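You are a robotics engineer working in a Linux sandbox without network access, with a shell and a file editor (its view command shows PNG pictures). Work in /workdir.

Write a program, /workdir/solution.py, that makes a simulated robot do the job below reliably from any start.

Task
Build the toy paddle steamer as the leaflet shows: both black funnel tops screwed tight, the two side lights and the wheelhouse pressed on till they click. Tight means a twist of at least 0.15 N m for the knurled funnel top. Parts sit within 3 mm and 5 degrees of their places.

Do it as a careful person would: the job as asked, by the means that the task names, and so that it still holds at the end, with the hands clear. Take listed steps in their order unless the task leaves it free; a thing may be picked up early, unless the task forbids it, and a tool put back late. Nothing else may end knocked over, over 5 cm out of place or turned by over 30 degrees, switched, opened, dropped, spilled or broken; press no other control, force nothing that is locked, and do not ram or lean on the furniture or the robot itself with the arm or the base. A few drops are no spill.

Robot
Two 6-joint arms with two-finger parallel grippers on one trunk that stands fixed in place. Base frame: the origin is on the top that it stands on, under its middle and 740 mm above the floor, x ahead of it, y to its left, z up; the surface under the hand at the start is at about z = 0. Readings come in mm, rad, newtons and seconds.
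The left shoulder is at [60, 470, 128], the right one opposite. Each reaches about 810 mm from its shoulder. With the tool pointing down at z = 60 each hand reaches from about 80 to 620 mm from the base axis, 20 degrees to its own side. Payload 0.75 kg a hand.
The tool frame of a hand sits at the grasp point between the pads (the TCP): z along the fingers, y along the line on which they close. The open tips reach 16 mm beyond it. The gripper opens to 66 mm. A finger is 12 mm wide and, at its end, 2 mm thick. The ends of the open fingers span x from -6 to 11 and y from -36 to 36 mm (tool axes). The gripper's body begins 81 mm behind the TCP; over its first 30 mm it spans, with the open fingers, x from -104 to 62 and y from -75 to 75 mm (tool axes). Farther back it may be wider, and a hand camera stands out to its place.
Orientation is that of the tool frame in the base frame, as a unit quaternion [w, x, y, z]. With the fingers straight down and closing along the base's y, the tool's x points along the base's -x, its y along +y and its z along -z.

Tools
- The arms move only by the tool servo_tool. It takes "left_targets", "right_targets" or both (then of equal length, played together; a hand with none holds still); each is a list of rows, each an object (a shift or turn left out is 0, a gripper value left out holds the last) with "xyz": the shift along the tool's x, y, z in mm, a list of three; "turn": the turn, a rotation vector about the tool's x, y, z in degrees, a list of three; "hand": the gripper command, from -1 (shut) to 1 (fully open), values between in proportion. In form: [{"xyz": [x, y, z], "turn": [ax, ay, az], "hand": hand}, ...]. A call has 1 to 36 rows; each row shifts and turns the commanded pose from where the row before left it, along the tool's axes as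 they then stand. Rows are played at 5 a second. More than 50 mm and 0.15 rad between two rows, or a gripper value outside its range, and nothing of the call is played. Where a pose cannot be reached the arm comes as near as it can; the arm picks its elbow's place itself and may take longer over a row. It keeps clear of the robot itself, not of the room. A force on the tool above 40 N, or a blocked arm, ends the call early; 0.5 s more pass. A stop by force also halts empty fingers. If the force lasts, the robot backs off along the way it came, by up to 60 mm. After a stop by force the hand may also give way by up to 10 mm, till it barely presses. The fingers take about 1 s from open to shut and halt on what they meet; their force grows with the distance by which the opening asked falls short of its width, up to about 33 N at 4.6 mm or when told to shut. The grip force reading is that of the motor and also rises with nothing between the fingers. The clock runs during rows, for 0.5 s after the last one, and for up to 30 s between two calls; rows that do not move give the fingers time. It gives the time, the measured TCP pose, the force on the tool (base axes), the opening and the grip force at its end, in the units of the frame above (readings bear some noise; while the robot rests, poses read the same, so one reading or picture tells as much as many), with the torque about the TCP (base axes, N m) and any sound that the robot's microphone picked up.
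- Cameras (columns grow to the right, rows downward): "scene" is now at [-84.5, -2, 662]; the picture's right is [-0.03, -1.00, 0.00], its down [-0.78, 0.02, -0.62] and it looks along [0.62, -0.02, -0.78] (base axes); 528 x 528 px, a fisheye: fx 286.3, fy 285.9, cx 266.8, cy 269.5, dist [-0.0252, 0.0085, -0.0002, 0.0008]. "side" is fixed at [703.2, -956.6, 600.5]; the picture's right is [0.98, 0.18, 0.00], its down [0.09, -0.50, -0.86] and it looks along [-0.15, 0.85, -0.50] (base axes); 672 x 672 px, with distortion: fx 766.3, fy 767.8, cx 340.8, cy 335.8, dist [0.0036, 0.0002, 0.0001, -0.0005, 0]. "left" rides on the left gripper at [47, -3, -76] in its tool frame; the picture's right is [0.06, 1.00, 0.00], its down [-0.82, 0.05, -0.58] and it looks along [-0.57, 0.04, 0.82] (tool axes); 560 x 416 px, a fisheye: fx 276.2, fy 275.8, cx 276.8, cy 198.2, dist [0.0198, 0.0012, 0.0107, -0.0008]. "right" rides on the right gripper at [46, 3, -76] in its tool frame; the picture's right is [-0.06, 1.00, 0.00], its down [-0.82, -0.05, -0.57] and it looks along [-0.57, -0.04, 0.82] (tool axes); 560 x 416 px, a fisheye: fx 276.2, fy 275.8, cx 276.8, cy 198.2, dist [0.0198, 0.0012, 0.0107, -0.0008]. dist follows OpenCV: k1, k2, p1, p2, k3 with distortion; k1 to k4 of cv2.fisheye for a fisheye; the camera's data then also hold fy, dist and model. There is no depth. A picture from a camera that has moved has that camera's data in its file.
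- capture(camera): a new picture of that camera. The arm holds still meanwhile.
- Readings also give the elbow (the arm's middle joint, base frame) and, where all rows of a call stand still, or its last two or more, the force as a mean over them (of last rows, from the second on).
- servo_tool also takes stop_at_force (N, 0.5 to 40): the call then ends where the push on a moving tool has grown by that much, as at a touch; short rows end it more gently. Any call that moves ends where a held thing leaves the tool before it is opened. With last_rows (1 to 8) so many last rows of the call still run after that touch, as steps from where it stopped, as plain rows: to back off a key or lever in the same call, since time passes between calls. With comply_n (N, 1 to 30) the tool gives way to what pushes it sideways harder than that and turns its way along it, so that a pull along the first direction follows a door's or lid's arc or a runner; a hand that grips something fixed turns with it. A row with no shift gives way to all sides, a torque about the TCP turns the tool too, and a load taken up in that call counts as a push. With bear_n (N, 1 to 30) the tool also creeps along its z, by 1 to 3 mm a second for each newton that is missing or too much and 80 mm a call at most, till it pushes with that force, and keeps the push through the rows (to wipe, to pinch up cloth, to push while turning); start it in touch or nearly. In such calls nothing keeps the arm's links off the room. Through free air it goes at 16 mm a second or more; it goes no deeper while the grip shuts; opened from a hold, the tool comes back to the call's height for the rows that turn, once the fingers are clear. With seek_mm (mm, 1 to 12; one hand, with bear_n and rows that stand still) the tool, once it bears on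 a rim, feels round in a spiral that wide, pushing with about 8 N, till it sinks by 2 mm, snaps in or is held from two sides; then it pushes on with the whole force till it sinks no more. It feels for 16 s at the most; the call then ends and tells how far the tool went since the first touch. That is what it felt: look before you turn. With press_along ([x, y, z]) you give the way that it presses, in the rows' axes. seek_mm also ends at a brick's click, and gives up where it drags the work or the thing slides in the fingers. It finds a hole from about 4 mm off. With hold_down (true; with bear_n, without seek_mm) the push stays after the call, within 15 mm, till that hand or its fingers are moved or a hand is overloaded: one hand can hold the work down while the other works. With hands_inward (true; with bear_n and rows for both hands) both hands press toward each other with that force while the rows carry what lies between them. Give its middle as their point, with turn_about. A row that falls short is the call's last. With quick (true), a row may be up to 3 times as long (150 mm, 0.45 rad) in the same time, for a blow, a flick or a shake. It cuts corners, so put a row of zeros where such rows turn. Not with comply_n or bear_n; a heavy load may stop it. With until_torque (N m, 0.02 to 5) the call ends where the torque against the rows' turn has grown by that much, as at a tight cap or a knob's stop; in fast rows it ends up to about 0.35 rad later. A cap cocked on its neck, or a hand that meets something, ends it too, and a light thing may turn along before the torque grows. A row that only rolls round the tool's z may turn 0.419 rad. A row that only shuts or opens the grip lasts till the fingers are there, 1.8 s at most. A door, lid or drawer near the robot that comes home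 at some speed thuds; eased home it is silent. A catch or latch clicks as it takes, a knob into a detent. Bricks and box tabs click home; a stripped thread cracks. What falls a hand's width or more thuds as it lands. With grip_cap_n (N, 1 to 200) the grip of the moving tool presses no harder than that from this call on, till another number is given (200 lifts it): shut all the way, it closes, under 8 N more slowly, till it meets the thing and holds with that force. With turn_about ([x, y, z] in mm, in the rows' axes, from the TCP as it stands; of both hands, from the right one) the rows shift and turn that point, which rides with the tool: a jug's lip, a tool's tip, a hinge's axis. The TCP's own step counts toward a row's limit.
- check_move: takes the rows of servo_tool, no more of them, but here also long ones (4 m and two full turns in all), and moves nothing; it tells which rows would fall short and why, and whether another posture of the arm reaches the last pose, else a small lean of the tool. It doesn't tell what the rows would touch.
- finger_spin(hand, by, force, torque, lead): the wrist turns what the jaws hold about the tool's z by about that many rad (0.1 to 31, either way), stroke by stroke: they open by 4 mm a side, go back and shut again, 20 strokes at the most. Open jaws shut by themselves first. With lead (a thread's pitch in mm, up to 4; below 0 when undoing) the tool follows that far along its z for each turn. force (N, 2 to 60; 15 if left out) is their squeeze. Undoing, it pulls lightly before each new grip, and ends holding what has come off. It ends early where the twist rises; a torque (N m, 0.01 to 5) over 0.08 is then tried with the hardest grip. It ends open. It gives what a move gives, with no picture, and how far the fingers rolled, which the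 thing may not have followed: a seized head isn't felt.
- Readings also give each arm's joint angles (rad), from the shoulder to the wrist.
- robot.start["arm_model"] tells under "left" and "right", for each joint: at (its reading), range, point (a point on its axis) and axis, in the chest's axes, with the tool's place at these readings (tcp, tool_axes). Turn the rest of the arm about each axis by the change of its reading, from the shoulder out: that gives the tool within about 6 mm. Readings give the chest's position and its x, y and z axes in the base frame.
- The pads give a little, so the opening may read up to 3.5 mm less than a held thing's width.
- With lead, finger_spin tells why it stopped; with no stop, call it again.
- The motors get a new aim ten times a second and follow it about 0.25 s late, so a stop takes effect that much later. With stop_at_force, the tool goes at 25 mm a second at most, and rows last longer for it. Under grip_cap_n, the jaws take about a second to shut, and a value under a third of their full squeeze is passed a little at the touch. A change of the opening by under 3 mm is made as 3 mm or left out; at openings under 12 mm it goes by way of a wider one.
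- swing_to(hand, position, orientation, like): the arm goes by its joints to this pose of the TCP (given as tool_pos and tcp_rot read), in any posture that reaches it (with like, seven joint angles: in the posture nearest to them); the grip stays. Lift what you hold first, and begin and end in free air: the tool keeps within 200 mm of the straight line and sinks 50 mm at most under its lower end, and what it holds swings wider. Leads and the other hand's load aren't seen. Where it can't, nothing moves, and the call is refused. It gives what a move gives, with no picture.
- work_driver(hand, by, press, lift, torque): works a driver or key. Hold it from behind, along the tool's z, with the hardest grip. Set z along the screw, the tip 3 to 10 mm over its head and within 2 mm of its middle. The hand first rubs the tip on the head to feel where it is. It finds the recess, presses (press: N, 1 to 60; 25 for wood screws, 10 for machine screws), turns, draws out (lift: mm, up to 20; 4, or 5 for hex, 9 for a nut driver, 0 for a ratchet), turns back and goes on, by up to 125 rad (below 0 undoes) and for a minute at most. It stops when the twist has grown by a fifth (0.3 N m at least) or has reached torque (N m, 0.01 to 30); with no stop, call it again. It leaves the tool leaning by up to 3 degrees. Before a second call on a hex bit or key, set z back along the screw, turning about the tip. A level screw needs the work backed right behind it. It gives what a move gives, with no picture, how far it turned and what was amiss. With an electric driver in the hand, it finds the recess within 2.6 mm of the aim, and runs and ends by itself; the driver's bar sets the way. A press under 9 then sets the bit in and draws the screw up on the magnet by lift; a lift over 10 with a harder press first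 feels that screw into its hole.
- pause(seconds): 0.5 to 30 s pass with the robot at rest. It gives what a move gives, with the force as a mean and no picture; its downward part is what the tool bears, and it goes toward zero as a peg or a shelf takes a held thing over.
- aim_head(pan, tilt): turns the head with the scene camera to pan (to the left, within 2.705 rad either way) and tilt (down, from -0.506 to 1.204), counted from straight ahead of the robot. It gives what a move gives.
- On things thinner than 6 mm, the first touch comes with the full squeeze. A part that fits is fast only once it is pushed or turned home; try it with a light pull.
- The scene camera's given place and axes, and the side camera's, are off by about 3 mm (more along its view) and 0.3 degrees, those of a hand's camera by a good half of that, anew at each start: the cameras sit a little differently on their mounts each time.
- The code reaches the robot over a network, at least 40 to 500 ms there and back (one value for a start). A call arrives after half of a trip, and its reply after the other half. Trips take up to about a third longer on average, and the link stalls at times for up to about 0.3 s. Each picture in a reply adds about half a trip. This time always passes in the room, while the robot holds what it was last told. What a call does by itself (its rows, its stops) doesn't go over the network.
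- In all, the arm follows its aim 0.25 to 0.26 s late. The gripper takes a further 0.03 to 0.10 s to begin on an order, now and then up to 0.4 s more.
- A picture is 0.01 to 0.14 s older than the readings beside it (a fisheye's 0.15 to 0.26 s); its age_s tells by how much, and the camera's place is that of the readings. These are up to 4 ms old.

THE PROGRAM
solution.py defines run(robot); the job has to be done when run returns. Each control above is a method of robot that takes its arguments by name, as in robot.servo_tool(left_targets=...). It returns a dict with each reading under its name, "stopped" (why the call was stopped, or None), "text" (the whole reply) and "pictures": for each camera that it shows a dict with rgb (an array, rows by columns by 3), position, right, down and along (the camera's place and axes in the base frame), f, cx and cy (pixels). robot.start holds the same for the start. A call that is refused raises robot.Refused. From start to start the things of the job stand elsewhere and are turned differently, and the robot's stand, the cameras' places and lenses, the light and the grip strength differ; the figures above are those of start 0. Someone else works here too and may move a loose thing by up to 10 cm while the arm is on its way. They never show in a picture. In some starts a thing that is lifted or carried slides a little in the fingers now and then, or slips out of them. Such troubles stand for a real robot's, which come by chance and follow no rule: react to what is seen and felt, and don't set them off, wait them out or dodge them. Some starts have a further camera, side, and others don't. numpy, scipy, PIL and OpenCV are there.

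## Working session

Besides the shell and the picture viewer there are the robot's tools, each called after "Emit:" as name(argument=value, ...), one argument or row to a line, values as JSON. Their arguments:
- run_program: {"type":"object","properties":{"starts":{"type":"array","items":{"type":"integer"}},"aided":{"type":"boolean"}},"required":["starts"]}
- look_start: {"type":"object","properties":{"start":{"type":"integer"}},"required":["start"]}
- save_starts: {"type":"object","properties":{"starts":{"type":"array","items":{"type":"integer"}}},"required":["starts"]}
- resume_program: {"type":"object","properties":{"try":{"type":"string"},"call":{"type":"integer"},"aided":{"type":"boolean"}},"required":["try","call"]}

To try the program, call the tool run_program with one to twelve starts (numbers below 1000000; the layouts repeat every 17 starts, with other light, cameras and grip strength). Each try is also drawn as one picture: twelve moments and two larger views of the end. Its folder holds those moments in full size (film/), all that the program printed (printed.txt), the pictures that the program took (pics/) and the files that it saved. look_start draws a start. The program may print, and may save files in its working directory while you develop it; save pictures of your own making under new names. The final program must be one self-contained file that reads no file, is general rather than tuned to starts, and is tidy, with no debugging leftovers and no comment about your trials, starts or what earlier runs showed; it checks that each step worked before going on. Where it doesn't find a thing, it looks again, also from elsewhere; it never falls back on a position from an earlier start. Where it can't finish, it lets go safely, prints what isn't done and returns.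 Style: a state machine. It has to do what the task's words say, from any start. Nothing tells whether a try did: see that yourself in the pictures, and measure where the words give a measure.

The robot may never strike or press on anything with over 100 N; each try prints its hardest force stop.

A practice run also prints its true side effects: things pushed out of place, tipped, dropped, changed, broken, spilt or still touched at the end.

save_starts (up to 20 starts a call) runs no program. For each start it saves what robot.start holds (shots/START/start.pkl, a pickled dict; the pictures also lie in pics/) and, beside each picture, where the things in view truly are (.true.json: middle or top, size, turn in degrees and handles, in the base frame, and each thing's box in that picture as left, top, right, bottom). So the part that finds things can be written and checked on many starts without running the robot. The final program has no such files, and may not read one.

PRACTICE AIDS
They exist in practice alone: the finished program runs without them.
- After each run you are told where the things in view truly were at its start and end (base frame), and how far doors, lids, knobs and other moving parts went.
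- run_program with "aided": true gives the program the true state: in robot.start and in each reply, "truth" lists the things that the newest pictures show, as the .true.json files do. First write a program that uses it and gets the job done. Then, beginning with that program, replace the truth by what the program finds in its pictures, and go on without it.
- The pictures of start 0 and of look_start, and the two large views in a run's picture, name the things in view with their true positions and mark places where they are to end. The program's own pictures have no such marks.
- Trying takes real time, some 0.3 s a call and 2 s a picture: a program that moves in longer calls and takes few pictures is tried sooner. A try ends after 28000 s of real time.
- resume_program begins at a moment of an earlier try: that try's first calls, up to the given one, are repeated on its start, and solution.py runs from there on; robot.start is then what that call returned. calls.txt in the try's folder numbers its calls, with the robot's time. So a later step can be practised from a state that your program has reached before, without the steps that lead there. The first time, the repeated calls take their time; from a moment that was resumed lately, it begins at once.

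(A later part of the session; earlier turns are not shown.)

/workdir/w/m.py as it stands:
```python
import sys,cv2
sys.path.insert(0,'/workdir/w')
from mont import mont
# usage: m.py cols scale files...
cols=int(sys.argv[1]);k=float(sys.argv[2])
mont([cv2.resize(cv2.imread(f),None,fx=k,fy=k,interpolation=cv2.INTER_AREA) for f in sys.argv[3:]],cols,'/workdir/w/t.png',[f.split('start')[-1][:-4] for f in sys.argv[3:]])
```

View /workdir/runs/032_start70/film.png

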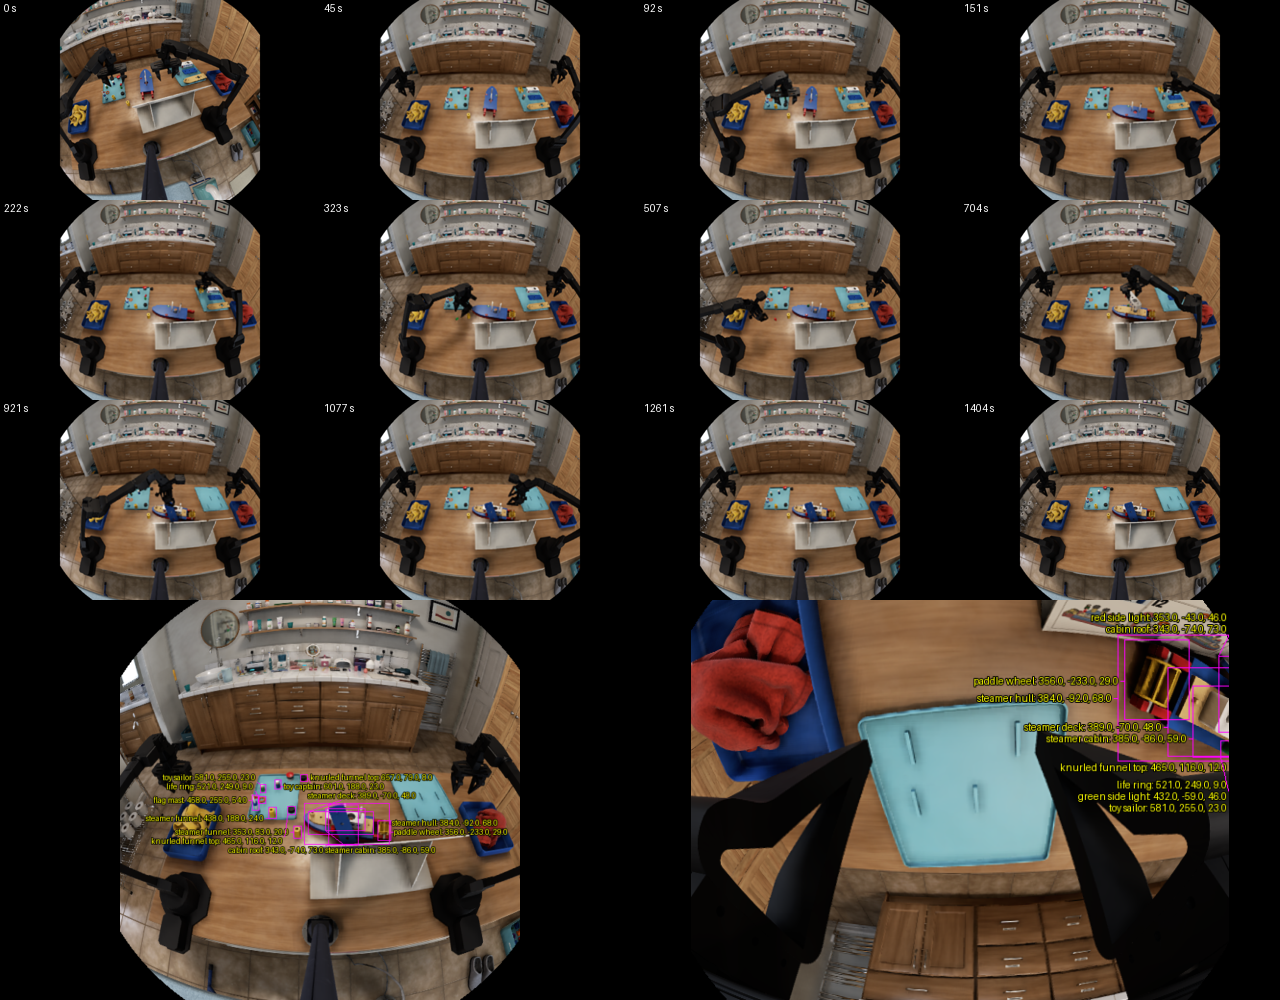

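```bash
cd /workdir/w; cat lg.sh; bash lg.sh 032_start70 370 700 200 | head -120
```

```text
#!/bin/bash
# lg.sh RUN from to [all]
f=/workdir/runs/$1/dev.txt
if [ "$4" = all ]; then awk -F'[][ ]' -v a=$2 -v b=$3 '$2>=a && $2<=b' $f | cut -c1-${5:-170}
else awk -F'[][ ]' -v a=$2 -v b=$3 '$2>=a && $2<=b' $f | grep -v "   slide\|   travel\|   fingers\|   roll\|   push\|settled" | cut -c1-${4:-170}; fi
[377 733]   lower from 92.8 to 0.0 True h -0.1 xy [-0.7  1.4]
[377 733] RELEASE cabin try 3.0 h -0.1 [ 382.2 -107.    78.4]
[379 737] VERIFY cabin try 3.0 h 0.0 [ 382.2 -107.    78.4]
[381 738]   look v073 right hull:0.60 deck:0.58 cabin:0.84 mast:0.51 forefun:0.52 aftfunn:0.71 greenli:0.60 redligh:0.54 afttop:0.95 captain:0.62 sailor:0.62 liferin:0.65 smalltr:0.50
[381 738]   seated True [1.  0.6 0.1] 0.2
[381 738] CHOOSE roof try 0.0 h -64.9 [ 382.  -106.4   78.4]
[381 738] INSPECT roof try 1.0 h -64.9 [ 382.  -106.4   78.4]
[384 749]   look v074 right roof:0.59 bigtray:0.67
[384 749]   plan roof right cost 1.1 lean 0 griptilt 0 w 56.0 at [ 553. -506.   30.] stop None 0.5s
[384 749] TAKE roof try 1.0 h -64.9 [ 382.  -106.4   78.4]
[387 755]   look v075 right roof:0.63 hull:0.47 deck:0.42 paddlew:0.55 cabin:0.52 bigtray:0.54 smalltr:0.67
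[393 764]   look v076 right roof:0.72 hull:0.52 deck:0.32! bigtray:0.49
[393 764] INSERT roof try 1.0 h -42.4 [ 382.2 -106.4   78.4]
[395 772]   peek [-19.6   4.    0.   -0.    0.  -51.3]
[396 775]    !! servo_tool stopped in row 8 (right hand): the held thing left the tool; the commanded pose is now the measured one []
[397 776]     fix_aim
[397 776] SETBACK stopped in row 8 (right hand): the held thing left the tool; the commanded pose is now the measured one
[397 776] RECOVER roof try 1.0 h 73.5 [ 382.2 -106.4   78.4]
[399 780] CHOOSE roof try 1.0 h 73.5 [ 382.2 -106.4   78.4]
[402 783]   look v077 right hull:0.48 deck:0.51 cabin:0.48 mast:0.51 aftfunn:0.78 afttop:0.93 wheelho:0.58 smalltr:0.69 bigtray:0.55
[406 792]   look v078 left hull:0.43 deck:0.39 cabin:0.34 paddlew:0.50 aftfunn:0.91 forefun:0.92 afttop:0.94 wheelho:0.77 captain:0.85 foretop:0.90 smalltr:0.74 bigtray:0.66
[410 802]   look v079 right hull:0.41 deck:0.36! cabin:0.39 paddlew:0.52 mast:0.57 forefun:0.64 aftfunn:0.77 afttop:0.93 sailor:0.76 redligh:0.47 bigtray:0.59 smalltr:0.55
[413 806]   look v080 right hull:0.40 deck:0.35! cabin:0.39 paddlew:0.51 mast:0.49 aftfunn:0.72 bigtray:0.56 smalltr:0.55
[417 814]   look v081 left hull:0.53 deck:0.61 cabin:0.46 wheelho:0.78 foretop:0.91 redligh:0.63 bigtray:0.80 smalltr:0.56
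[421 823]   look v082 right hull:0.49 deck:0.64 cabin:0.54 paddlew:0.73 mast:0.49 forefun:0.40! aftfunn:0.58 wheelho:0.59 afttop:0.93 foretop:0.81 smalltr:0.67 bigtray:0.50
[425 831]   look v083 left hull:0.50 deck:0.36! cabin:0.29! aftfunn:0.91 paddlew:0.41! forefun:0.79 afttop:0.92 captain:0.81 wheelho:0.76 redligh:0.70 foretop:0.92 smalltr:0.60 bigtray:0.77
[429 840]   look v084 right hull:0.46 deck:0.35! cabin:0.45 paddlew:0.61 mast:0.42 forefun:0.54 aftfunn:0.65 smalltr:0.71
[433 850]   look v085 left hull:0.61 deck:0.69 cabin:0.56 paddlew:0.44! forefun:0.66 greenli:0.63 redligh:0.76 bigtray:0.72
[437 859]   look v086 right hull:0.50 deck:0.51 paddlew:0.83 cabin:0.59 forefun:0.21! redligh:0.00! smalltr:0.71 bigtray:0.76
[440 863]   look v087 right hull:0.65 deck:0.68 mast:0.47 forefun:0.51 aftfunn:0.72 afttop:0.94 wheelho:0.59 foretop:0.74 captain:0.59 smalltr:0.59
[443 870]   look v088 right hull:0.48 deck:0.58 cabin:0.54 paddlew:0.59 mast:0.38! aftfunn:0.51 wheelho:0.58 foretop:0.73 smalltr:0.61
[447 879]   look v089 left hull:0.51 deck:0.51 cabin:0.30! mast:0.65 paddlew:0.41! aftfunn:0.85 forefun:0.81 afttop:0.84 liferin:0.73 wheelho:0.78 sailor:0.74 captain:0.75 foretop:0.95 smalltr:0.54 bi
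[447 879] INSPECT roof try 2.0 h 13.2 [ 382.  -106.3   78.4]
[451 890]   look v090 right hull:0.33 deck:0.55 roof:0.03! cabin:0.50 paddlew:0.55 mast:0.48 forefun:0.66 aftfunn:0.76 afttop:0.91 wheelho:0.75 bigtray:0.67 smalltr:0.59 -['roof']
[451 890] CHOOSE roof try 2.0 h 13.2 [ 382.  -106.2   78.4]
[455 900]   look v091 left hull:0.52 deck:0.48 cabin:0.44 paddlew:0.54 aftfunn:0.90 afttop:0.96 wheelho:0.75 sailor:0.77 captain:0.75 liferin:0.80 smalltr:0.81 bigtray:0.75
[458 904]   look v092 left hull:0.46 deck:0.44 cabin:0.28! paddlew:0.51 afttop:0.90 wheelho:0.81 forefun:0.93 foretop:0.94 smalltr:0.63 bigtray:0.79
[462 912]   look v093 right hull:0.44 deck:0.45 cabin:0.40 paddlew:0.53 forefun:0.58 afttop:0.92 redligh:0.33! smalltr:0.73 bigtray:0.49
[466 921]   look v094 left hull:0.39 deck:0.31! cabin:0.38 paddlew:0.68 greenli:0.83 bigtray:0.72
[469 926]   look v095 left hull:0.56 deck:0.48 cabin:0.28! paddlew:0.38! forefun:0.88 foretop:0.90 wheelho:0.77 bigtray:0.78 smalltr:0.57
[473 934]   look v096 right hull:0.50 deck:0.55 cabin:0.56 paddlew:0.66 mast:0.44 forefun:0.23! aftfunn:0.57 smalltr:0.65 bigtray:0.62
[477 944]   look v097 left hull:0.44 deck:0.51 cabin:0.33 forefun:0.86 paddlew:0.10! redligh:0.57 greenli:0.87 bigtray:0.69 smalltr:0.53
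[481 953]   look v098 right hull:0.46 deck:0.32! cabin:0.47 paddlew:0.58 mast:0.42 forefun:0.47 aftfunn:0.65 bigtray:0.71 smalltr:0.69
[484 958]   look v099 right hull:0.39 deck:0.42 cabin:0.60 mast:0.46 forefun:0.43! aftfunn:0.51 greenli:0.63 wheelho:0.69 afttop:0.93 foretop:0.81 captain:0.51 smalltr:0.61
[488 967]   look v100 left hull:0.56 deck:0.41 cabin:0.34 mast:0.62 aftfunn:0.87 forefun:0.76 afttop:0.92 smalltr:0.71 bigtray:0.80
[491 971]   look v101 left hull:0.41 cabin:0.17! sailor:0.83 captain:0.82 wheelho:0.71 foretop:0.93 smalltr:0.75 bigtray:0.83
[494 976]   look v102 left hull:0.71 deck:0.50 cabin:0.75 paddlew:0.67 bigtray:0.78
[498 985]   look v103 right hull:0.37 deck:0.49 cabin:0.45 paddlew:0.65 mast:0.42 forefun:0.35! aftfunn:0.50 smalltr:0.65
[502 994]   look v104 left hull:0.57 deck:0.57 cabin:0.47 mast:0.70 aftfunn:0.88 forefun:0.81 afttop:0.86 sailor:0.76 liferin:0.65 smalltr:0.72 bigtray:0.81
[505 998]   look v105 left hull:0.58 deck:0.55 mast:0.71 cabin:0.53 aftfunn:0.77 forefun:0.70 wheelho:0.73 afttop:0.83 captain:0.82 liferin:0.84 sailor:0.72 foretop:0.96 smalltr:0.67 bigtray:0.80
[508 1003]   look v106 left hull:0.48 deck:0.47 cabin:0.33! paddlew:0.33! aftfunn:0.82 forefun:0.86 afttop:0.84 wheelho:0.79 mast:0.68 captain:0.76 smalltr:0.58 bigtray:0.66
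[512 1012]   FLIPPED fore funnel
[512 1012]   look v107 right hull:0.40 deck:0.52 paddlew:0.50 cabin:0.44 mast:0.39! forefun:0.36! aftfunn:0.51 bigtray:0.55 smalltr:0.62
[515 1016]   FLIPPED mast
[515 1016]   look v108 right hull:0.43 deck:0.53 cabin:0.49 paddlew:0.56 mast:0.40! aftfunn:0.41! bigtray:0.47 smalltr:0.59
[518 1023]   look v109 right hull:0.47 deck:0.52 mast:0.48 aftfunn:0.80 afttop:0.94 wheelho:0.59 captain:0.52 sailor:0.56 foretop:0.86 liferin:0.72 smalltr:0.56 bigtray:0.58
[522 1032]   look v110 left hull:0.61 deck:0.62 mast:0.54 cabin:0.67 aftfunn:0.77 forefun:0.41 wheelho:0.73 liferin:0.87 captain:0.77 afttop:0.82 foretop:0.97 sailor:0.66 smalltr:0.59 bigtray:0.73
[525 1036]   look v111 left hull:0.68 deck:0.55 cabin:0.70 foretop:0.96 wheelho:0.80 greenli:0.69 smalltr:0.54 bigtray:0.80
[528 1041]   look v112 left hull:0.57 deck:0.49 cabin:0.39 paddlew:0.22! forefun:0.63 aftfunn:0.91 liferin:0.90 wheelho:0.74 afttop:0.85 mast:0.48 sailor:0.59 captain:0.73 smalltr:0.63 bigtray:0.79
[531 1045]   look v113 left hull:0.66 mast:0.51 aftfunn:0.84 deck:0.54 cabin:0.48 captain:0.75 sailor:0.75 wheelho:0.77 afttop:0.89 foretop:0.87 smalltr:0.63 bigtray:0.57
[534 1049]   look v114 left hull:0.50 deck:0.47 cabin:0.40 mast:0.48 aftfunn:0.87 forefun:0.53 liferin:0.87 sailor:0.75 afttop:0.87 wheelho:0.72 captain:0.75 foretop:0.97 smalltr:0.64
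[537 1054]   look v115 left hull:0.49 deck:0.40 cabin:0.28! mast:0.50 aftfunn:0.88 forefun:0.57 afttop:0.80 liferin:0.86 sailor:0.75 wheelho:0.69 captain:0.72 smalltr:0.69 bigtray:0.81 roof:0.27 +['ro
[537 1054] INSPECT roof try 3.0 h 8.3 [ 381.9 -106.1   78.4]
[541 1065]   look v116 right hull:0.45 roof:0.03! deck:0.50 cabin:0.54 mast:0.47 forefun:0.45 aftfunn:0.71 wheelho:0.66 afttop:0.93 foretop:0.76 smalltr:0.69 -['roof']
[541 1065] CHOOSE roof try 3.0 h 8.3 [ 381.9 -106.2   78.4]
[544 1071]   FLIPPED fore funnel
[544 1071]   look v117 right hull:0.46 deck:0.38 cabin:0.47 paddlew:0.53 forefun:0.59 aftfunn:0.68 afttop:0.93 bigtray:0.67 smalltr:0.58 roof:0.41 +['roof']
[544 1071] INSPECT roof try 4.0 h -6.4 [ 381.9 -106.2   78.4]
[547 1079]   look v118 right roof:0.03! hull:0.48 deck:0.08! cabin:0.67 mast:0.47 forefun:0.53 aftfunn:0.66 greenli:0.73 afttop:0.65 smalltr:0.68 -['roof']
[547 1079] CHOOSE roof try 4.0 h -6.4 [ 381.9 -106.2   78.4]
[551 1088]   look v119 left hull:0.54 deck:0.48 cabin:0.55 paddlew:0.54 mast:0.51 forefun:0.84 aftfunn:0.88 afttop:0.96 wheelho:0.75 smalltr:0.70 bigtray:0.77 roof:0.57 +['roof']
[551 1088] INSPECT roof try 5.0 h -3.8 [ 381.8 -106.2   78.4]
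[554 1096]   look v120 left hull:0.48 deck:0.61 roof:0.09! cabin:0.42 paddlew:0.50 redligh:0.62 foretop:0.93 bigtray:0.78 smalltr:0.89 -['roof']
[554 1096] CHOOSE roof try 5.0 h -3.9 [ 381.8 -106.2   78.4]
[558 1104]   look v121 right hull:0.44 deck:0.39 cabin:0.42 paddlew:0.44 forefun:0.63 bigtray:0.69 smalltr:0.72
[562 1114]   look v122 left hull:0.59 deck:0.66 cabin:0.59 forefun:0.64 greenli:0.66 redligh:0.44 bigtray:0.79
[566 1124]   look v123 right hull:0.47 deck:0.52 cabin:0.54 mast:0.42 forefun:0.65 aftfunn:0.76 afttop:0.94 wheelho:0.66 smalltr:0.70 bigtray:0.66
[569 1130]   look v124 right hull:0.45 deck:0.44 paddlew:0.69 cabin:0.49 mast:0.52 forefun:0.00! aftfunn:0.54 wheelho:0.61 smalltr:0.34!
[572 1135]   look v125 right hull:0.50 deck:0.56 cabin:0.61 paddlew:0.27! mast:0.42! forefun:0.38! aftfunn:0.45 wheelho:0.65 foretop:0.77 greenli:0.58 captain:0.57 afttop:0.93 smalltr:0.59
[575 1140]   look v126 right hull:0.41 deck:0.34! paddlew:0.65 cabin:0.48 mast:0.28! aftfunn:0.52 smalltr:0.44
[579 1150]   look v127 left hull:0.44 deck:0.42 cabin:0.29! forefun:0.72 paddlew:0.47! afttop:0.88 aftfunn:0.85 foretop:0.89 redligh:0.60 wheelho:0.78 smalltr:0.57 bigtray:0.83
[583 1158]   look v128 right hull:0.37 deck:0.55 cabin:0.29! paddlew:0.52 mast:0.42 aftfunn:0.67 bigtray:0.70 smalltr:0.71
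[587 1166]   look v129 left hull:0.48 deck:0.54 cabin:0.47 paddlew:0.31! wheelho:0.77 foretop:0.92 captain:0.70 smalltr:0.51 bigtray:0.79
[590 1170]   look v130 left hull:0.62 deck:0.70 cabin:0.56 forefun:0.70 foretop:0.95 wheelho:0.87 bigtray:0.77 smalltr:0.55
[593 1174]   look v131 left hull:0.66 paddlew:0.64 cabin:0.63 bigtray:0.78
[597 1184]   look v132 right hull:0.39 paddlew:0.72 deck:0.48 cabin:0.45 mast:0.30! forefun:0.00! aftfunn:0.45! bigtray:0.58 smalltr:0.54
[601 1193]   look v133 left hull:0.44 deck:0.27! cabin:0.32 mast:0.45 forefun:0.84 aftfunn:0.82 afttop:0.94 redligh:0.68 wheelho:0.73 sailor:0.73 captain:0.69 smalltr:0.67 bigtray:0.82
[605 1203]   look v134 right hull:0.50 deck:0.62 mast:0.45 cabin:0.70 aftfunn:0.72 forefun:0.72 afttop:0.94 wheelho:0.56 captain:0.59 sailor:0.63 foretop:0.84 liferin:0.75 smalltr:0.48
[608 1210]   look v135 right hull:0.43 deck:0.38! paddlew:0.56 cabin:0.43 mast:0.49 forefun:0.48 aftfunn:0.52 bigtray:0.49 smalltr:0.69
[612 1219]   look v136 left hull:0.53 mast:0.58 deck:0.36! aftfunn:0.84 forefun:0.68 afttop:0.87 foretop:0.91 smalltr:0.64
[616 1228]   look v137 right hull:0.32 deck:0.44 paddlew:0.63 cabin:0.46 mast:0.46 forefun:0.04! bigtray:0.59 smalltr:0.49
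[620 1237]   look v138 left hull:0.51 deck:0.76 cabin:0.54 paddlew:0.27! wheelho:0.77 foretop:0.92 redligh:0.55 greenli:0.60 bigtray:0.82 smalltr:0.68
[623 1242]   look v139 left hull:0.65 mast:0.56 deck:0.47 aftfunn:0.79 cabin:0.57 forefun:0.62 sailor:0.80 liferin:0.88 wheelho:0.77 captain:0.78 afttop:0.91 foretop:0.96 smalltr:0.55 bigtray:0.73
[627 1252]   look v140 right hull:0.46 deck:0.45 cabin:0.56 paddlew:0.61 mast:0.45 aftfunn:0.50 smalltr:0.57
[630 1257]   look v141 right hull:0.51 deck:0.52 mast:0.48 forefun:0.49 aftfunn:0.56 wheelho:0.65 afttop:0.95 cabin:0.51 foretop:0.86 captain:0.49 smalltr:0.57
[634 1266]   look v142 left hull:0.46 paddlew:0.51 bigtray:0.77
[637 1272]   look v143 left mast:0.57 hull:0.54 aftfunn:0.78 deck:0.49 forefun:0.60 cabin:0.32! liferin:0.76 captain:0.75 wheelho:0.76 afttop:0.87 sailor:0.75 foretop:0.91 smalltr:0.74 bigtray:0.67
[641 1282]   look v144 right hull:0.38 deck:0.38! paddlew:0.45 bigtray:0.57 smalltr:0.52
[645 1290]   FLIPPED mast
[645 1290]   look v145 left hull:0.54 deck:0.66 mast:0.64 afttop:0.84 forefun:0.84 liferin:0.89 aftfunn:0.84 foretop:0.89 sailor:0.60 captain:0.62 smalltr:0.63 bigtray:0.80
[649 1298]   look v146 right hull:0.39 deck:0.52 paddlew:0.61 cabin:0.49 mast:0.36! forefun:0.40! bigtray:0.58 smalltr:0.49
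[652 1303]   FLIPPED aft funnel
[652 1303]   look v147 right hull:0.48 deck:0.32! cabin:0.48 mast:0.31! forefun:0.57 aftfunn:0.35! redligh:0.00! smalltr:0.53
[656 1312]   look v148 left hull:0.50 deck:0.42 cabin:0.32 mast:0.60 paddlew:0.34! forefun:0.72 aftfunn:0.74 sailor:0.76 liferin:0.41! smalltr:0.77 bigtray:0.58
[660 1320]   look v149 right hull:0.36 paddlew:0.56 deck:0.35! bigtray:0.73 smalltr:0.44
[664 1328]   look v150 left hull:0.61 deck:0.69 cabin:0.55 paddlew:0.56 wheelho:0.73 foretop:0.95 captain:0.67 afttop:0.78 smalltr:0.44 bigtray:0.68
[667 1332]   FLIPPED aft funnel
[667 1332]   look v151 left hull:0.57 mast:0.66 deck:0.49 aftfunn:0.75 cabin:0.48 forefun:0.64 liferin:0.88 sailor:0.80 wheelho:0.76 captain:0.82 afttop:0.87 foretop:0.97 smalltr:0.66 bigtray:0.83
[670 1340]   look v152 left wheelho:0.82 captain:0.76 sailor:0.71 foretop:0.89 smalltr:0.74 bigtray:0.80
[673 1346]   look v153 left hull:0.44 deck:0.39 cabin:0.32 mast:0.66 aftfunn:0.85 forefun:0.65 liferin:0.90 afttop:0.87 smalltr:0.61 bigtray:0.75
[677 1355]   look v154 right hull:0.37 deck:0.46 cabin:0.51 paddlew:0.60 bigtray:0.46 smalltr:0.62
[680 1359]   look v155 right hull:0.57 deck:0.50 cabin:0.64 mast:0.43! aftfunn:0.53 greenli:0.63 wheelho:0.53 smalltr:0.44
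[684 1368]   look v156 left hull:0.50 mast:0.67 deck:0.38! cabin:0.43 aftfunn:0.74 forefun:0.65 sailor:0.77 wheelho:0.78 liferin:0.85 smalltr:0.66 bigtray:0.80
[688 1377]   look v157 right hull:0.36 deck:0.53 paddlew:0.54 mast:0.35! aftfunn:0.53 bigtray:0.53 smalltr:0.68
[692 1386]   look v158 left hull:0.34 mast:0.70 deck:0.15! cabin:0.39 aftfunn:0.91 forefun:0.67 sailor:0.82 captain:0.80 wheelho:0.66 liferin:0.75 smalltr:0.67 bigtray:0.64
[695 1392]   look v159 left hull:0.49 deck:0.50 cabin:0.28! paddlew:0.49 forefun:0.91 afttop:0.91 foretop:0.94 redligh:0.67 smalltr:0.57 bigtray:0.77 roof:0.26!
[699 1400]   look v160 right hull:0.50 deck:0.53 paddlew:0.56 cabin:0.45 bigtray:0.65 smalltr:0.68
[699 1400] FINISH roof try 6.0 h 12.8 [ 381.8 -106.1   78.4]
[700 1403] END [('boiler', array([-0.3,  0.3, -0.7]), 0.2), ('paddle wheel', array([-1. , -1.5, -0.4]), 0.3), ('green light', array([-0.1, -0. ,  0.1]), 0.1), ('red light', array([ 0.1,  0. , -0.1]), 
```

```bash
cd /workdir/w; R=../runs/032_start70; python m.py 3 1 $R/v077.jpg $R/v078.jpg $R/v079.jpg $R/v083.jpg $R/v089.jpg $R/v090.jpg $R/v117.jpg $R/v119.jpg $R/v120.jpg; cat ../src/h_see.py
```

```text
# ---------------------------------------------------------------------------
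# Seeing: fitting the things' shapes to a picture
# ---------------------------------------------------------------------------

HARD_TO_FIT = [kind.shape for kind in FURNITURE + (HULL,)]
FEWEST_EDGES = 12


class Fit:
    """The pose near a guess at which a shape best fits a picture.

    The body lists that shape and what rides on it, each with its pose on the first.
    Twists are about the shape's origin, in the camera's axes; cov says how far to search.
    Lenience lowers the score that counts as good, for a thing that has proved hard to see.
    """

    def __init__(self, picture, camera, body, guess, others, lenience, cov, prior=None):
        self.picture, self.camera, self.body, self.others, self.lenience = picture, camera, body, others, lenience
        self.guess = inverse(camera) @ guess
        self.twist, self.score, self.count = np.zeros(6), 0.0, 0
        self.outline = self.trace(2.5)
        blur = self.blur(self.outline, cov) if len(self.outline) >= FEWEST_EDGES else 0
        self.searched = blur > 1.5
        if self.searched:
            self.search(cov)
            self.outline = self.trace(2.5)
        if len(self.outline) >= FEWEST_EDGES:
            self.refine(cov if prior is None else prior, min(blur, self.size() / 4))

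    def pose(self):
        return self.camera @ nudged(self.guess, self.twist)

    def trace(self, spacing):
        placed = [(shape, self.pose() @ T) for shape, T in self.body]
        return Outline(self.picture, self.camera, placed + self.others, spacing)

    def size(self):
        return np.sqrt(self.outline.pixels.var(0).sum())

    def slopes(self, outline):
        slopes = outline.slopes()
        return np.hstack([slopes, np.cross(outline.seen_at - self.guess[:3, 3] - self.twist[:3], slopes)])

    def blur(self, outline, cov):
        """How many pixels the edges may be off."""
        slopes = self.slopes(outline)
        return np.sqrt(np.percentile(((slopes @ cov) * slopes).sum(1), 80))

    def search(self, cov):
        """Narrows a cloud of poses down to those that have the right paints beside the edges."""
        random = np.random.default_rng(0)
        size = self.size()
        outline = self.trace(size / 6) if size > 20 else self.outline
        weight, mean = np.linalg.inv(cov), np.zeros(6)
        for _ in range(9 if len(outline) else 0):
            blur = self.blur(outline, cov)
            if blur < 0.9:
                break
            count = int(np.clip(100 + 900 * blur / size, 150, 900))
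            twists = mean + random.standard_normal((count, 6)) @ np.linalg.cholesky(cov).T
            pixels = self.picture.project(apply(nudged(self.guess, twists), outline.points))
            side = max(1.8, min(0.6 * blur, 0.25 * size, 9))
            score = outline.agreement(pixels, side).mean(1) - 0.002 * ((twists @ weight) * twists).sum(1)
            best = twists[np.argsort(score)[-14:]]
            mean, cov = best.mean(0), np.cov(best.T) + 0.06 * cov
        self.twist = mean

    def refine(self, cov, blur):
        """Draws the outline onto the picture's edges, allowing for a shape that looks a little fat or thin."""
        prior = np.pad(np.linalg.inv(cov), (0, 1))
        prior[6, 6] = 0.3 ** -2
        state = np.r_[self.twist, 0]
        for reach in [reach for reach in (10, 7, 5) if reach < blur] + [4, 3, 2, 2]:
            outline = self.outline
            offsets, sure, lit = outline.measure(reach)
            slopes = np.c_[self.slopes(outline), outline.own[0] * 1.0 - outline.own[1]]
            wanted = offsets + slopes[:, :6] @ state[:6]
            for _ in range(2):
                misfit = wanted - slopes @ state
                weighted = slopes.T * sure / (1 + (misfit / (0.45 * reach)) ** 2) ** 2 / max(0.7, reach / 5) ** 2
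                weight, pull = weighted @ slopes, weighted @ wanted
                state = np.linalg.solve(weight + prior, pull)
            self.twist = state[:6]
            outline.move(nudged(self.guess, self.twist))
        self.misfit, self.sure = wanted - slopes @ state, sure
        self.count = lit.sum()
        self.score = (sure * np.exp(-0.5 * self.misfit ** 2)).sum() / max(self.count, 1)
        fat = weight[:6, 6] / (weight[6, 6] + prior[6, 6])
        self.weight, self.pull = weight[:6, :6] - np.outer(fat, weight[6, :6]), pull[:6] - fat * pull[6]

    @property
    def good(self):
        return self.score > (0.27 if self.body[0][0] in HARD_TO_FIT else 0.36 - self.lenience) + 2.5 / max(self.count, 1)


class View:
    """A picture, the frame of the camera that took it, and what can be learnt from the two."""

    def __init__(self, world, camera, picture):
        self.world, self.camera, self.picture = world, camera, picture
        self.fits = {}
        u, v = np.meshgrid(np.arange(2, picture.width, 4), np.arange(2, picture.height, 4))
        pixels, eye = np.c_[u.ravel(), v.ravel()], camera.pose()
        hits = Hits(world.arm_shapes(), eye[:3, 3], picture.rays(pixels) @ eye[:3, :3].T)
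        covered = ((hits.body >= 0) | ~picture.inside(pixels, 3)).reshape(u.shape)
        self.covered = cv2.resize(cv2.dilate(np.uint8(covered), np.ones((3, 3), np.uint8)),
                                  (picture.width, picture.height), interpolation=cv2.INTER_NEAREST)

    def around(self, thing):
        """All that may hide a thing or lie behind it."""
        return self.world.placed(*self.world.family(thing)) + self.world.arm_shapes()

    def size(self, thing):
        """Roughly how many pixels across a thing shows; 0 if it is out of view."""
        points = apply(inverse(self.camera.pose()) @ thing.pose(), thing.kind.probes)
        pixels = self.picture.project(points)
        pixels = pixels[self.picture.inside(pixels)]
        return np.sqrt(pixels.var(0).sum()) if len(pixels) > 3 else 0

    def learn(self, frame, body, others, rough, cov=None, jolt=None):
        """Fits a body that rides on the frame, and learns from it if the fit is good.

        A rough shape misleads most about its distance. A poor fit is tried again as if after a jolt.
        """
        belief = self.world.belief
        slope = belief.relative(frame, self.camera)
        shape, camera = body[0][0], self.camera.pose()
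        sight = apply(inverse(camera) @ frame.pose(), shape.centre)
        blur = rough + norm(sight) / 2000
        noise = np.diag(sigmas(blur, blur / max(shape.radius, 40)) ** 2)
        noise[:3, :3] += np.outer(sight, sight) * (5 * rough / shape.radius) ** 2
        prior = slope @ belief.cov @ slope.T + noise
        fitted = partial(Fit, self.picture, camera, body, frame.pose(), others, frame.lenience)
        fit = fitted(2 * prior if cov is None else cov, prior)
        if fit.score < 0.55 and fit.searched:
            fit = max(fit, fitted(1e-6 * prior, prior), key=lambda fit: fit.score - 2.5 / max(fit.count, 1))
        if jolt is not None and fit.score < 0.55 and fit.count > 30:
            root = slope[:, frame.span] * jolt
            prior = prior + root @ root.T
            jolted = fitted(2 * prior, prior)
            if jolted.good and jolted.score > fit.score + 0.07 and jolted.count > 0.6 * fit.count:
                frame.loosen(jolt)
                fit = jolted
        if fit.good:
            belief.learn(slope, noise, fit.weight, fit.pull)
        return fit

    def follow(self, thing, cov=None):
        jolt = None if thing.kind in FURNITURE else thing.jolt()
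        fit = self.learn(thing, self.world.body(thing), self.around(thing), thing.kind.rough, cov, jolt)
        self.fits[thing] = fit
        if self.near(fit):
            thing.trust += 0.5 * (fit.score - thing.trust)
        return fit.good

    def calibrate(self, arm):
        """Finds how the camera sits on its mount, from the open fingers."""
        arm.calibrated = self.learn(arm.tool, [(OPEN_FINGERS, np.eye(4))], [], 0.1).good

    def follow_all(self, things):
        sizes = {thing: self.size(thing) for thing in things if thing.found}
        for thing in sorted(sizes, key=lambda thing: (thing.kind in FURNITURE, -sizes[thing])):
            if sizes[thing] > 7:
                self.follow(thing)

    def take_stock(self, arm):
        """Follows what is known, gives up on what is plainly gone, and looks for what is missing."""
        things = [thing for thing in self.world.things.values() if thing.kind not in (EASEL, BIN)]
        known = [thing for thing in self.world.known() if thing in things]
        self.follow_all(known)
        if self.lost():
            arm.tool.loosen(sigmas(4, 0.02))
            self.follow_all([thing for thing in known if not self.saw(thing)])
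        for thing in known:
            excused = self.saw_boat() if thing.kind is HULL else thing.parent is not None
            if excused or not self.missed(thing):
                continue
            if thing.kind not in TRAYS:
                (self.hunt if thing.kind is HULL else self.reconsider)(thing)
                thing.found = not self.gone(thing)
            elif self.near(self.fits[thing]) and self.fits[thing].count > 80:
                self.hunt(thing)
        if not all(thing.found for thing in things):
            self.discover([thing for thing in things if not thing.found or thing.parent is None and thing.trust < 0.68
                           and thing.kind not in FURNITURE + (HULL,)])

    def lost(self):
        """Whether most of what should show is missed, so that the camera is not where it is believed to be."""
        things = [thing for thing, fit in self.fits.items() if thing.kind not in FURNITURE and self.near(fit)]
        return sum(map(self.missed, things)) > max(1, sum(map(self.saw, things)))

    @staticmethod
    def near(fit):
        """Whether a fit was made from near, and not at the picture's blurred rim."""
        return fit.count > 22 and norm(fit.guess[:3, 3]) < min(380, 1.5 * fit.guess[2, 3])

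    def gone(self, thing):
        """Whether a thing's place is in plain view, without the thing."""
        return self.fits[thing].score < 0.22 and self.near(self.fits[thing])

    def reconsider(self, thing):
        """Finds a thing afresh from its patch of paint, in case it rests otherwise than was thought."""
        kind, eye = thing.kind, self.camera.pose()[:3, 3]
        thing.found = False
        patches = [(paint, count, rays) for paint in kind.patches for count, rays, _ in self.blobs(paint)
                   if (Hits([thing.placed()], eye, rays).body == 0).mean() > 0.3]
        thing.found = True
        rivals = [self.try_pose(thing, T, 2 + 0.1 * kind.shape.radius) for patch in patches for T in self.guesses(kind, *patch)]
        best = max([fit for fit in rivals if fit.good and self.fits_in(thing, fit.pose())],
                   key=lambda fit: fit.score, default=None)
        better = best is not None and best.score > self.try_pose(thing, thing.pose(), 1.5).score + 0.05
        if better:
            self.adopt(thing, best.pose())
        return better

    def hunt(self, thing):
        """Looks all round its last place for a large thing that may have been pushed or turned."""
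        T = thing.pose()
        for reach, turns in ((0, (0, -0.25, 0.25, -0.5, 0.5)), (45, (0, -0.4, 0.4)), (90, (0, -0.4, 0.4))):
            places = np.unique((reach * turn(2, np.arange(8) * np.pi / 4)[:, :3, 0]).round(), axis=0)
            fits = [self.try_pose(thing, nudged(T, np.r_[place, 0, 0, yaw]), 20) for place in places for yaw in turns]
            best = max(fits, key=lambda fit: fit.score * (fit.count > 80))
            if best.count > 80 and best.score > 0.5:
                self.adopt(thing, station_poses(station(best.pose())))
                return

    def saw(self, thing):
        return thing in self.fits and self.fits[thing].good

    def saw_boat(self, *left_out):
        """Whether the hull showed, or a large part that sits on it."""
        return any(self.saw(thing) for thing in self.world.family(self.world.hull) if thing.kind.large and thing not in left_out)

    def left_its_place(self, thing):
        fit = self.try_pose(thing, thing.pose(), 1)
        return fit.count > 22 and not fit.good

    def missed(self, thing):
        """Whether a thing should have shown well, but is not where it is believed to be."""
        return thing in self.fits and self.fits[thing].count > 22 and not self.fits[thing].good

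    def blobs(self, paint):
        """Patches of a paint that nothing known accounts for, the largest first.

        Each comes as its pixel count, some of its rays, and whether it is in whole view.
        """
        for v, u in self.picture.regions(paint):
            sample = np.random.default_rng(0).choice(len(u), min(len(u), 150), replace=False)
            pixels = np.c_[u, v][sample]
            camera = self.camera.pose()
            rays = self.picture.rays(pixels) @ camera[:3, :3].T
            hits = Hits(self.world.placed() + self.world.arm_shapes(), camera[:3, 3], rays)
            known = np.isin(hits.paint, (paint, UNSEEN, HOLE, PALE, STEEL) + (GLOSSY_BLACK,) * (paint == BLACK)) | ~self.picture.inside(pixels, 0)
            if known.mean() < 0.6 and rays[~known, 2].max() < -0.25:
                yield len(u) * (1 - known.mean()), rays[~known], not self.covered[v, u].any()

    def guesses(self, kind, paint, count, rays):
        """Poses in which a kind of thing would make such a patch."""
        eye = self.camera.pose()[:3, 3]
        x, z, usual_area = kind.patches[paint]
        for rest in kind.rests:
            height, floor = apply(rest, (x, 0, z))[2], 0
            for _ in range(3):
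                points = eye + rays * ((floor + height - eye[2]) / rays[:, 2:])
                middle = points.mean(0)
                floor = self.world.floor(middle) + 8 * (kind in PLATES)
            area = count * (norm(middle - eye) / self.picture.focal[0]) ** 2
            if not (0.25 < area / usual_area < 2.4 and on_table(middle)):
                continue
            if kind in FURNITURE:
                near = points[points[:, 0] < np.percentile(points[:, 0], 50)]
                yield pose((middle[0] - x, middle[1], 0))
                yield pose(((points.min(0) + points.max(0)) / 2 - (x, 0, 0)) * (1, 1, 0))
                yield pose((near[:, 0].min() - kind.shape.low[0], near[:, 1].mean(), 0))
                continue
            along = heading(np.linalg.svd(points - middle, full_matrices=False)[2][0])
            turns = 1 if kind.round and abs(rest[2, 2]) > 0.5 else 2 if kind.large else 8
            for yaw in along + np.arange(turns) * 2 * np.pi / turns:
                T = turn(2, yaw) @ rest
                yield pose(middle - apply(T, (x, 0, z))) @ T

    def try_pose(self, thing, T, shift):
        """Fits a thing that lies somewhere near a pose."""
        to_camera = twist_map(np.zeros(3), self.camera.pose()[:3, :3].T)
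        root = to_camera * resting_sigmas(thing.kind, T, shift)
        return Fit(self.picture, self.camera.pose(), self.world.body(thing), T, self.around(thing), thing.lenience,
                   root @ root.T)

    def adopt(self, thing, T):
        """Takes a thing to rest at about this pose, and fits it there."""
        thing.put(None, T, resting_sigmas(thing.kind, T, 50))
        root = twist_map(np.zeros(3), self.camera.pose()[:3, :3].T) * sigmas(0.3, 0.003)
        thing.found = self.follow(thing, root @ root.T)

    def discover(self, things):
        """Looks for things that are missing or in doubt, the large ones first.

        A part that is not in whole view is too easily mistaken, and is only marked for another look.
        """
        for large in (True, False):
            for paint in PAINTS:
                wanted = [thing for thing in things if paint in thing.kind.patches and thing.kind.large == large]
                for count, rays, whole in self.blobs(paint) if wanted else ():
                    kinds = {thing.kind: thing for thing in sorted(wanted[::-1], key=lambda thing: -thing.trust * thing.found)
                             if whole and thing.kind not in FURNITURE + (HULL,) or not thing.found}
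                    fits = [(self.try_pose(thing, T, 2 + 0.1 * kind.shape.radius), thing)
                            for kind, thing in kinds.items() for T in self.guesses(kind, paint, count, rays)]
                    fit, thing = max([(fit, thing) for fit, thing in fits if self.convincing(fit, thing, rays)],
                                     key=lambda pair: pair[0].score, default=(None, None))
                    if fit is None or thing.found and fit.score < thing.trust + 0.1:
                        continue
                    if thing.kind in FURNITURE or whole and norm(fit.guess[:3, 3]) < 330 + 4 * thing.kind.shape.radius:
                        self.adopt(thing, fit.pose())
                        thing.trust = fit.score
                    elif not thing.found:
                        thing.put(None, fit.pose(), 0)

    def convincing(self, fit, thing, rays):
        """Whether a fit is good, covers the patch, and leaves the thing outside all others."""
        T = fit.pose()
        covered = (Hits([(thing.kind.shape, T)], fit.camera[:3, 3], rays).body == 0).mean()
        if thing.kind in FURNITURE or not fit.good or covered < 0.7:
            return thing.kind in FURNITURE and fit.good and covered > 0.55
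        least = 0.68 if thing.kind is TOP else 0.42 + 4 / fit.count
        return self.fits_in(thing, T) and (thing.kind.large or fit.score > least - 1.5 * thing.lenience)

    def fits_in(self, thing, T):
        """Whether a thing at this pose is outside all others; a tray's thin rim does not count."""
        others = [other.placed() for other in self.world.known(thing) if other.kind not in TRAYS]
        apart = min((norm(apply(T, thing.kind.shape.centre) - apply(S, shape.centre)) for shape, S in others), default=99)
        return apart > 14 and gaps(others, apply(T, thing.kind.probes), 0).min() > -4


def station(T):
    """The x, y and heading of a pose."""
    return np.r_[T[:2, 3], heading(T[:3, 0])]


def station_poses(stations):
    return pose(stations * (1, 1, 0)) @ turn(2, stations[..., 2])
```

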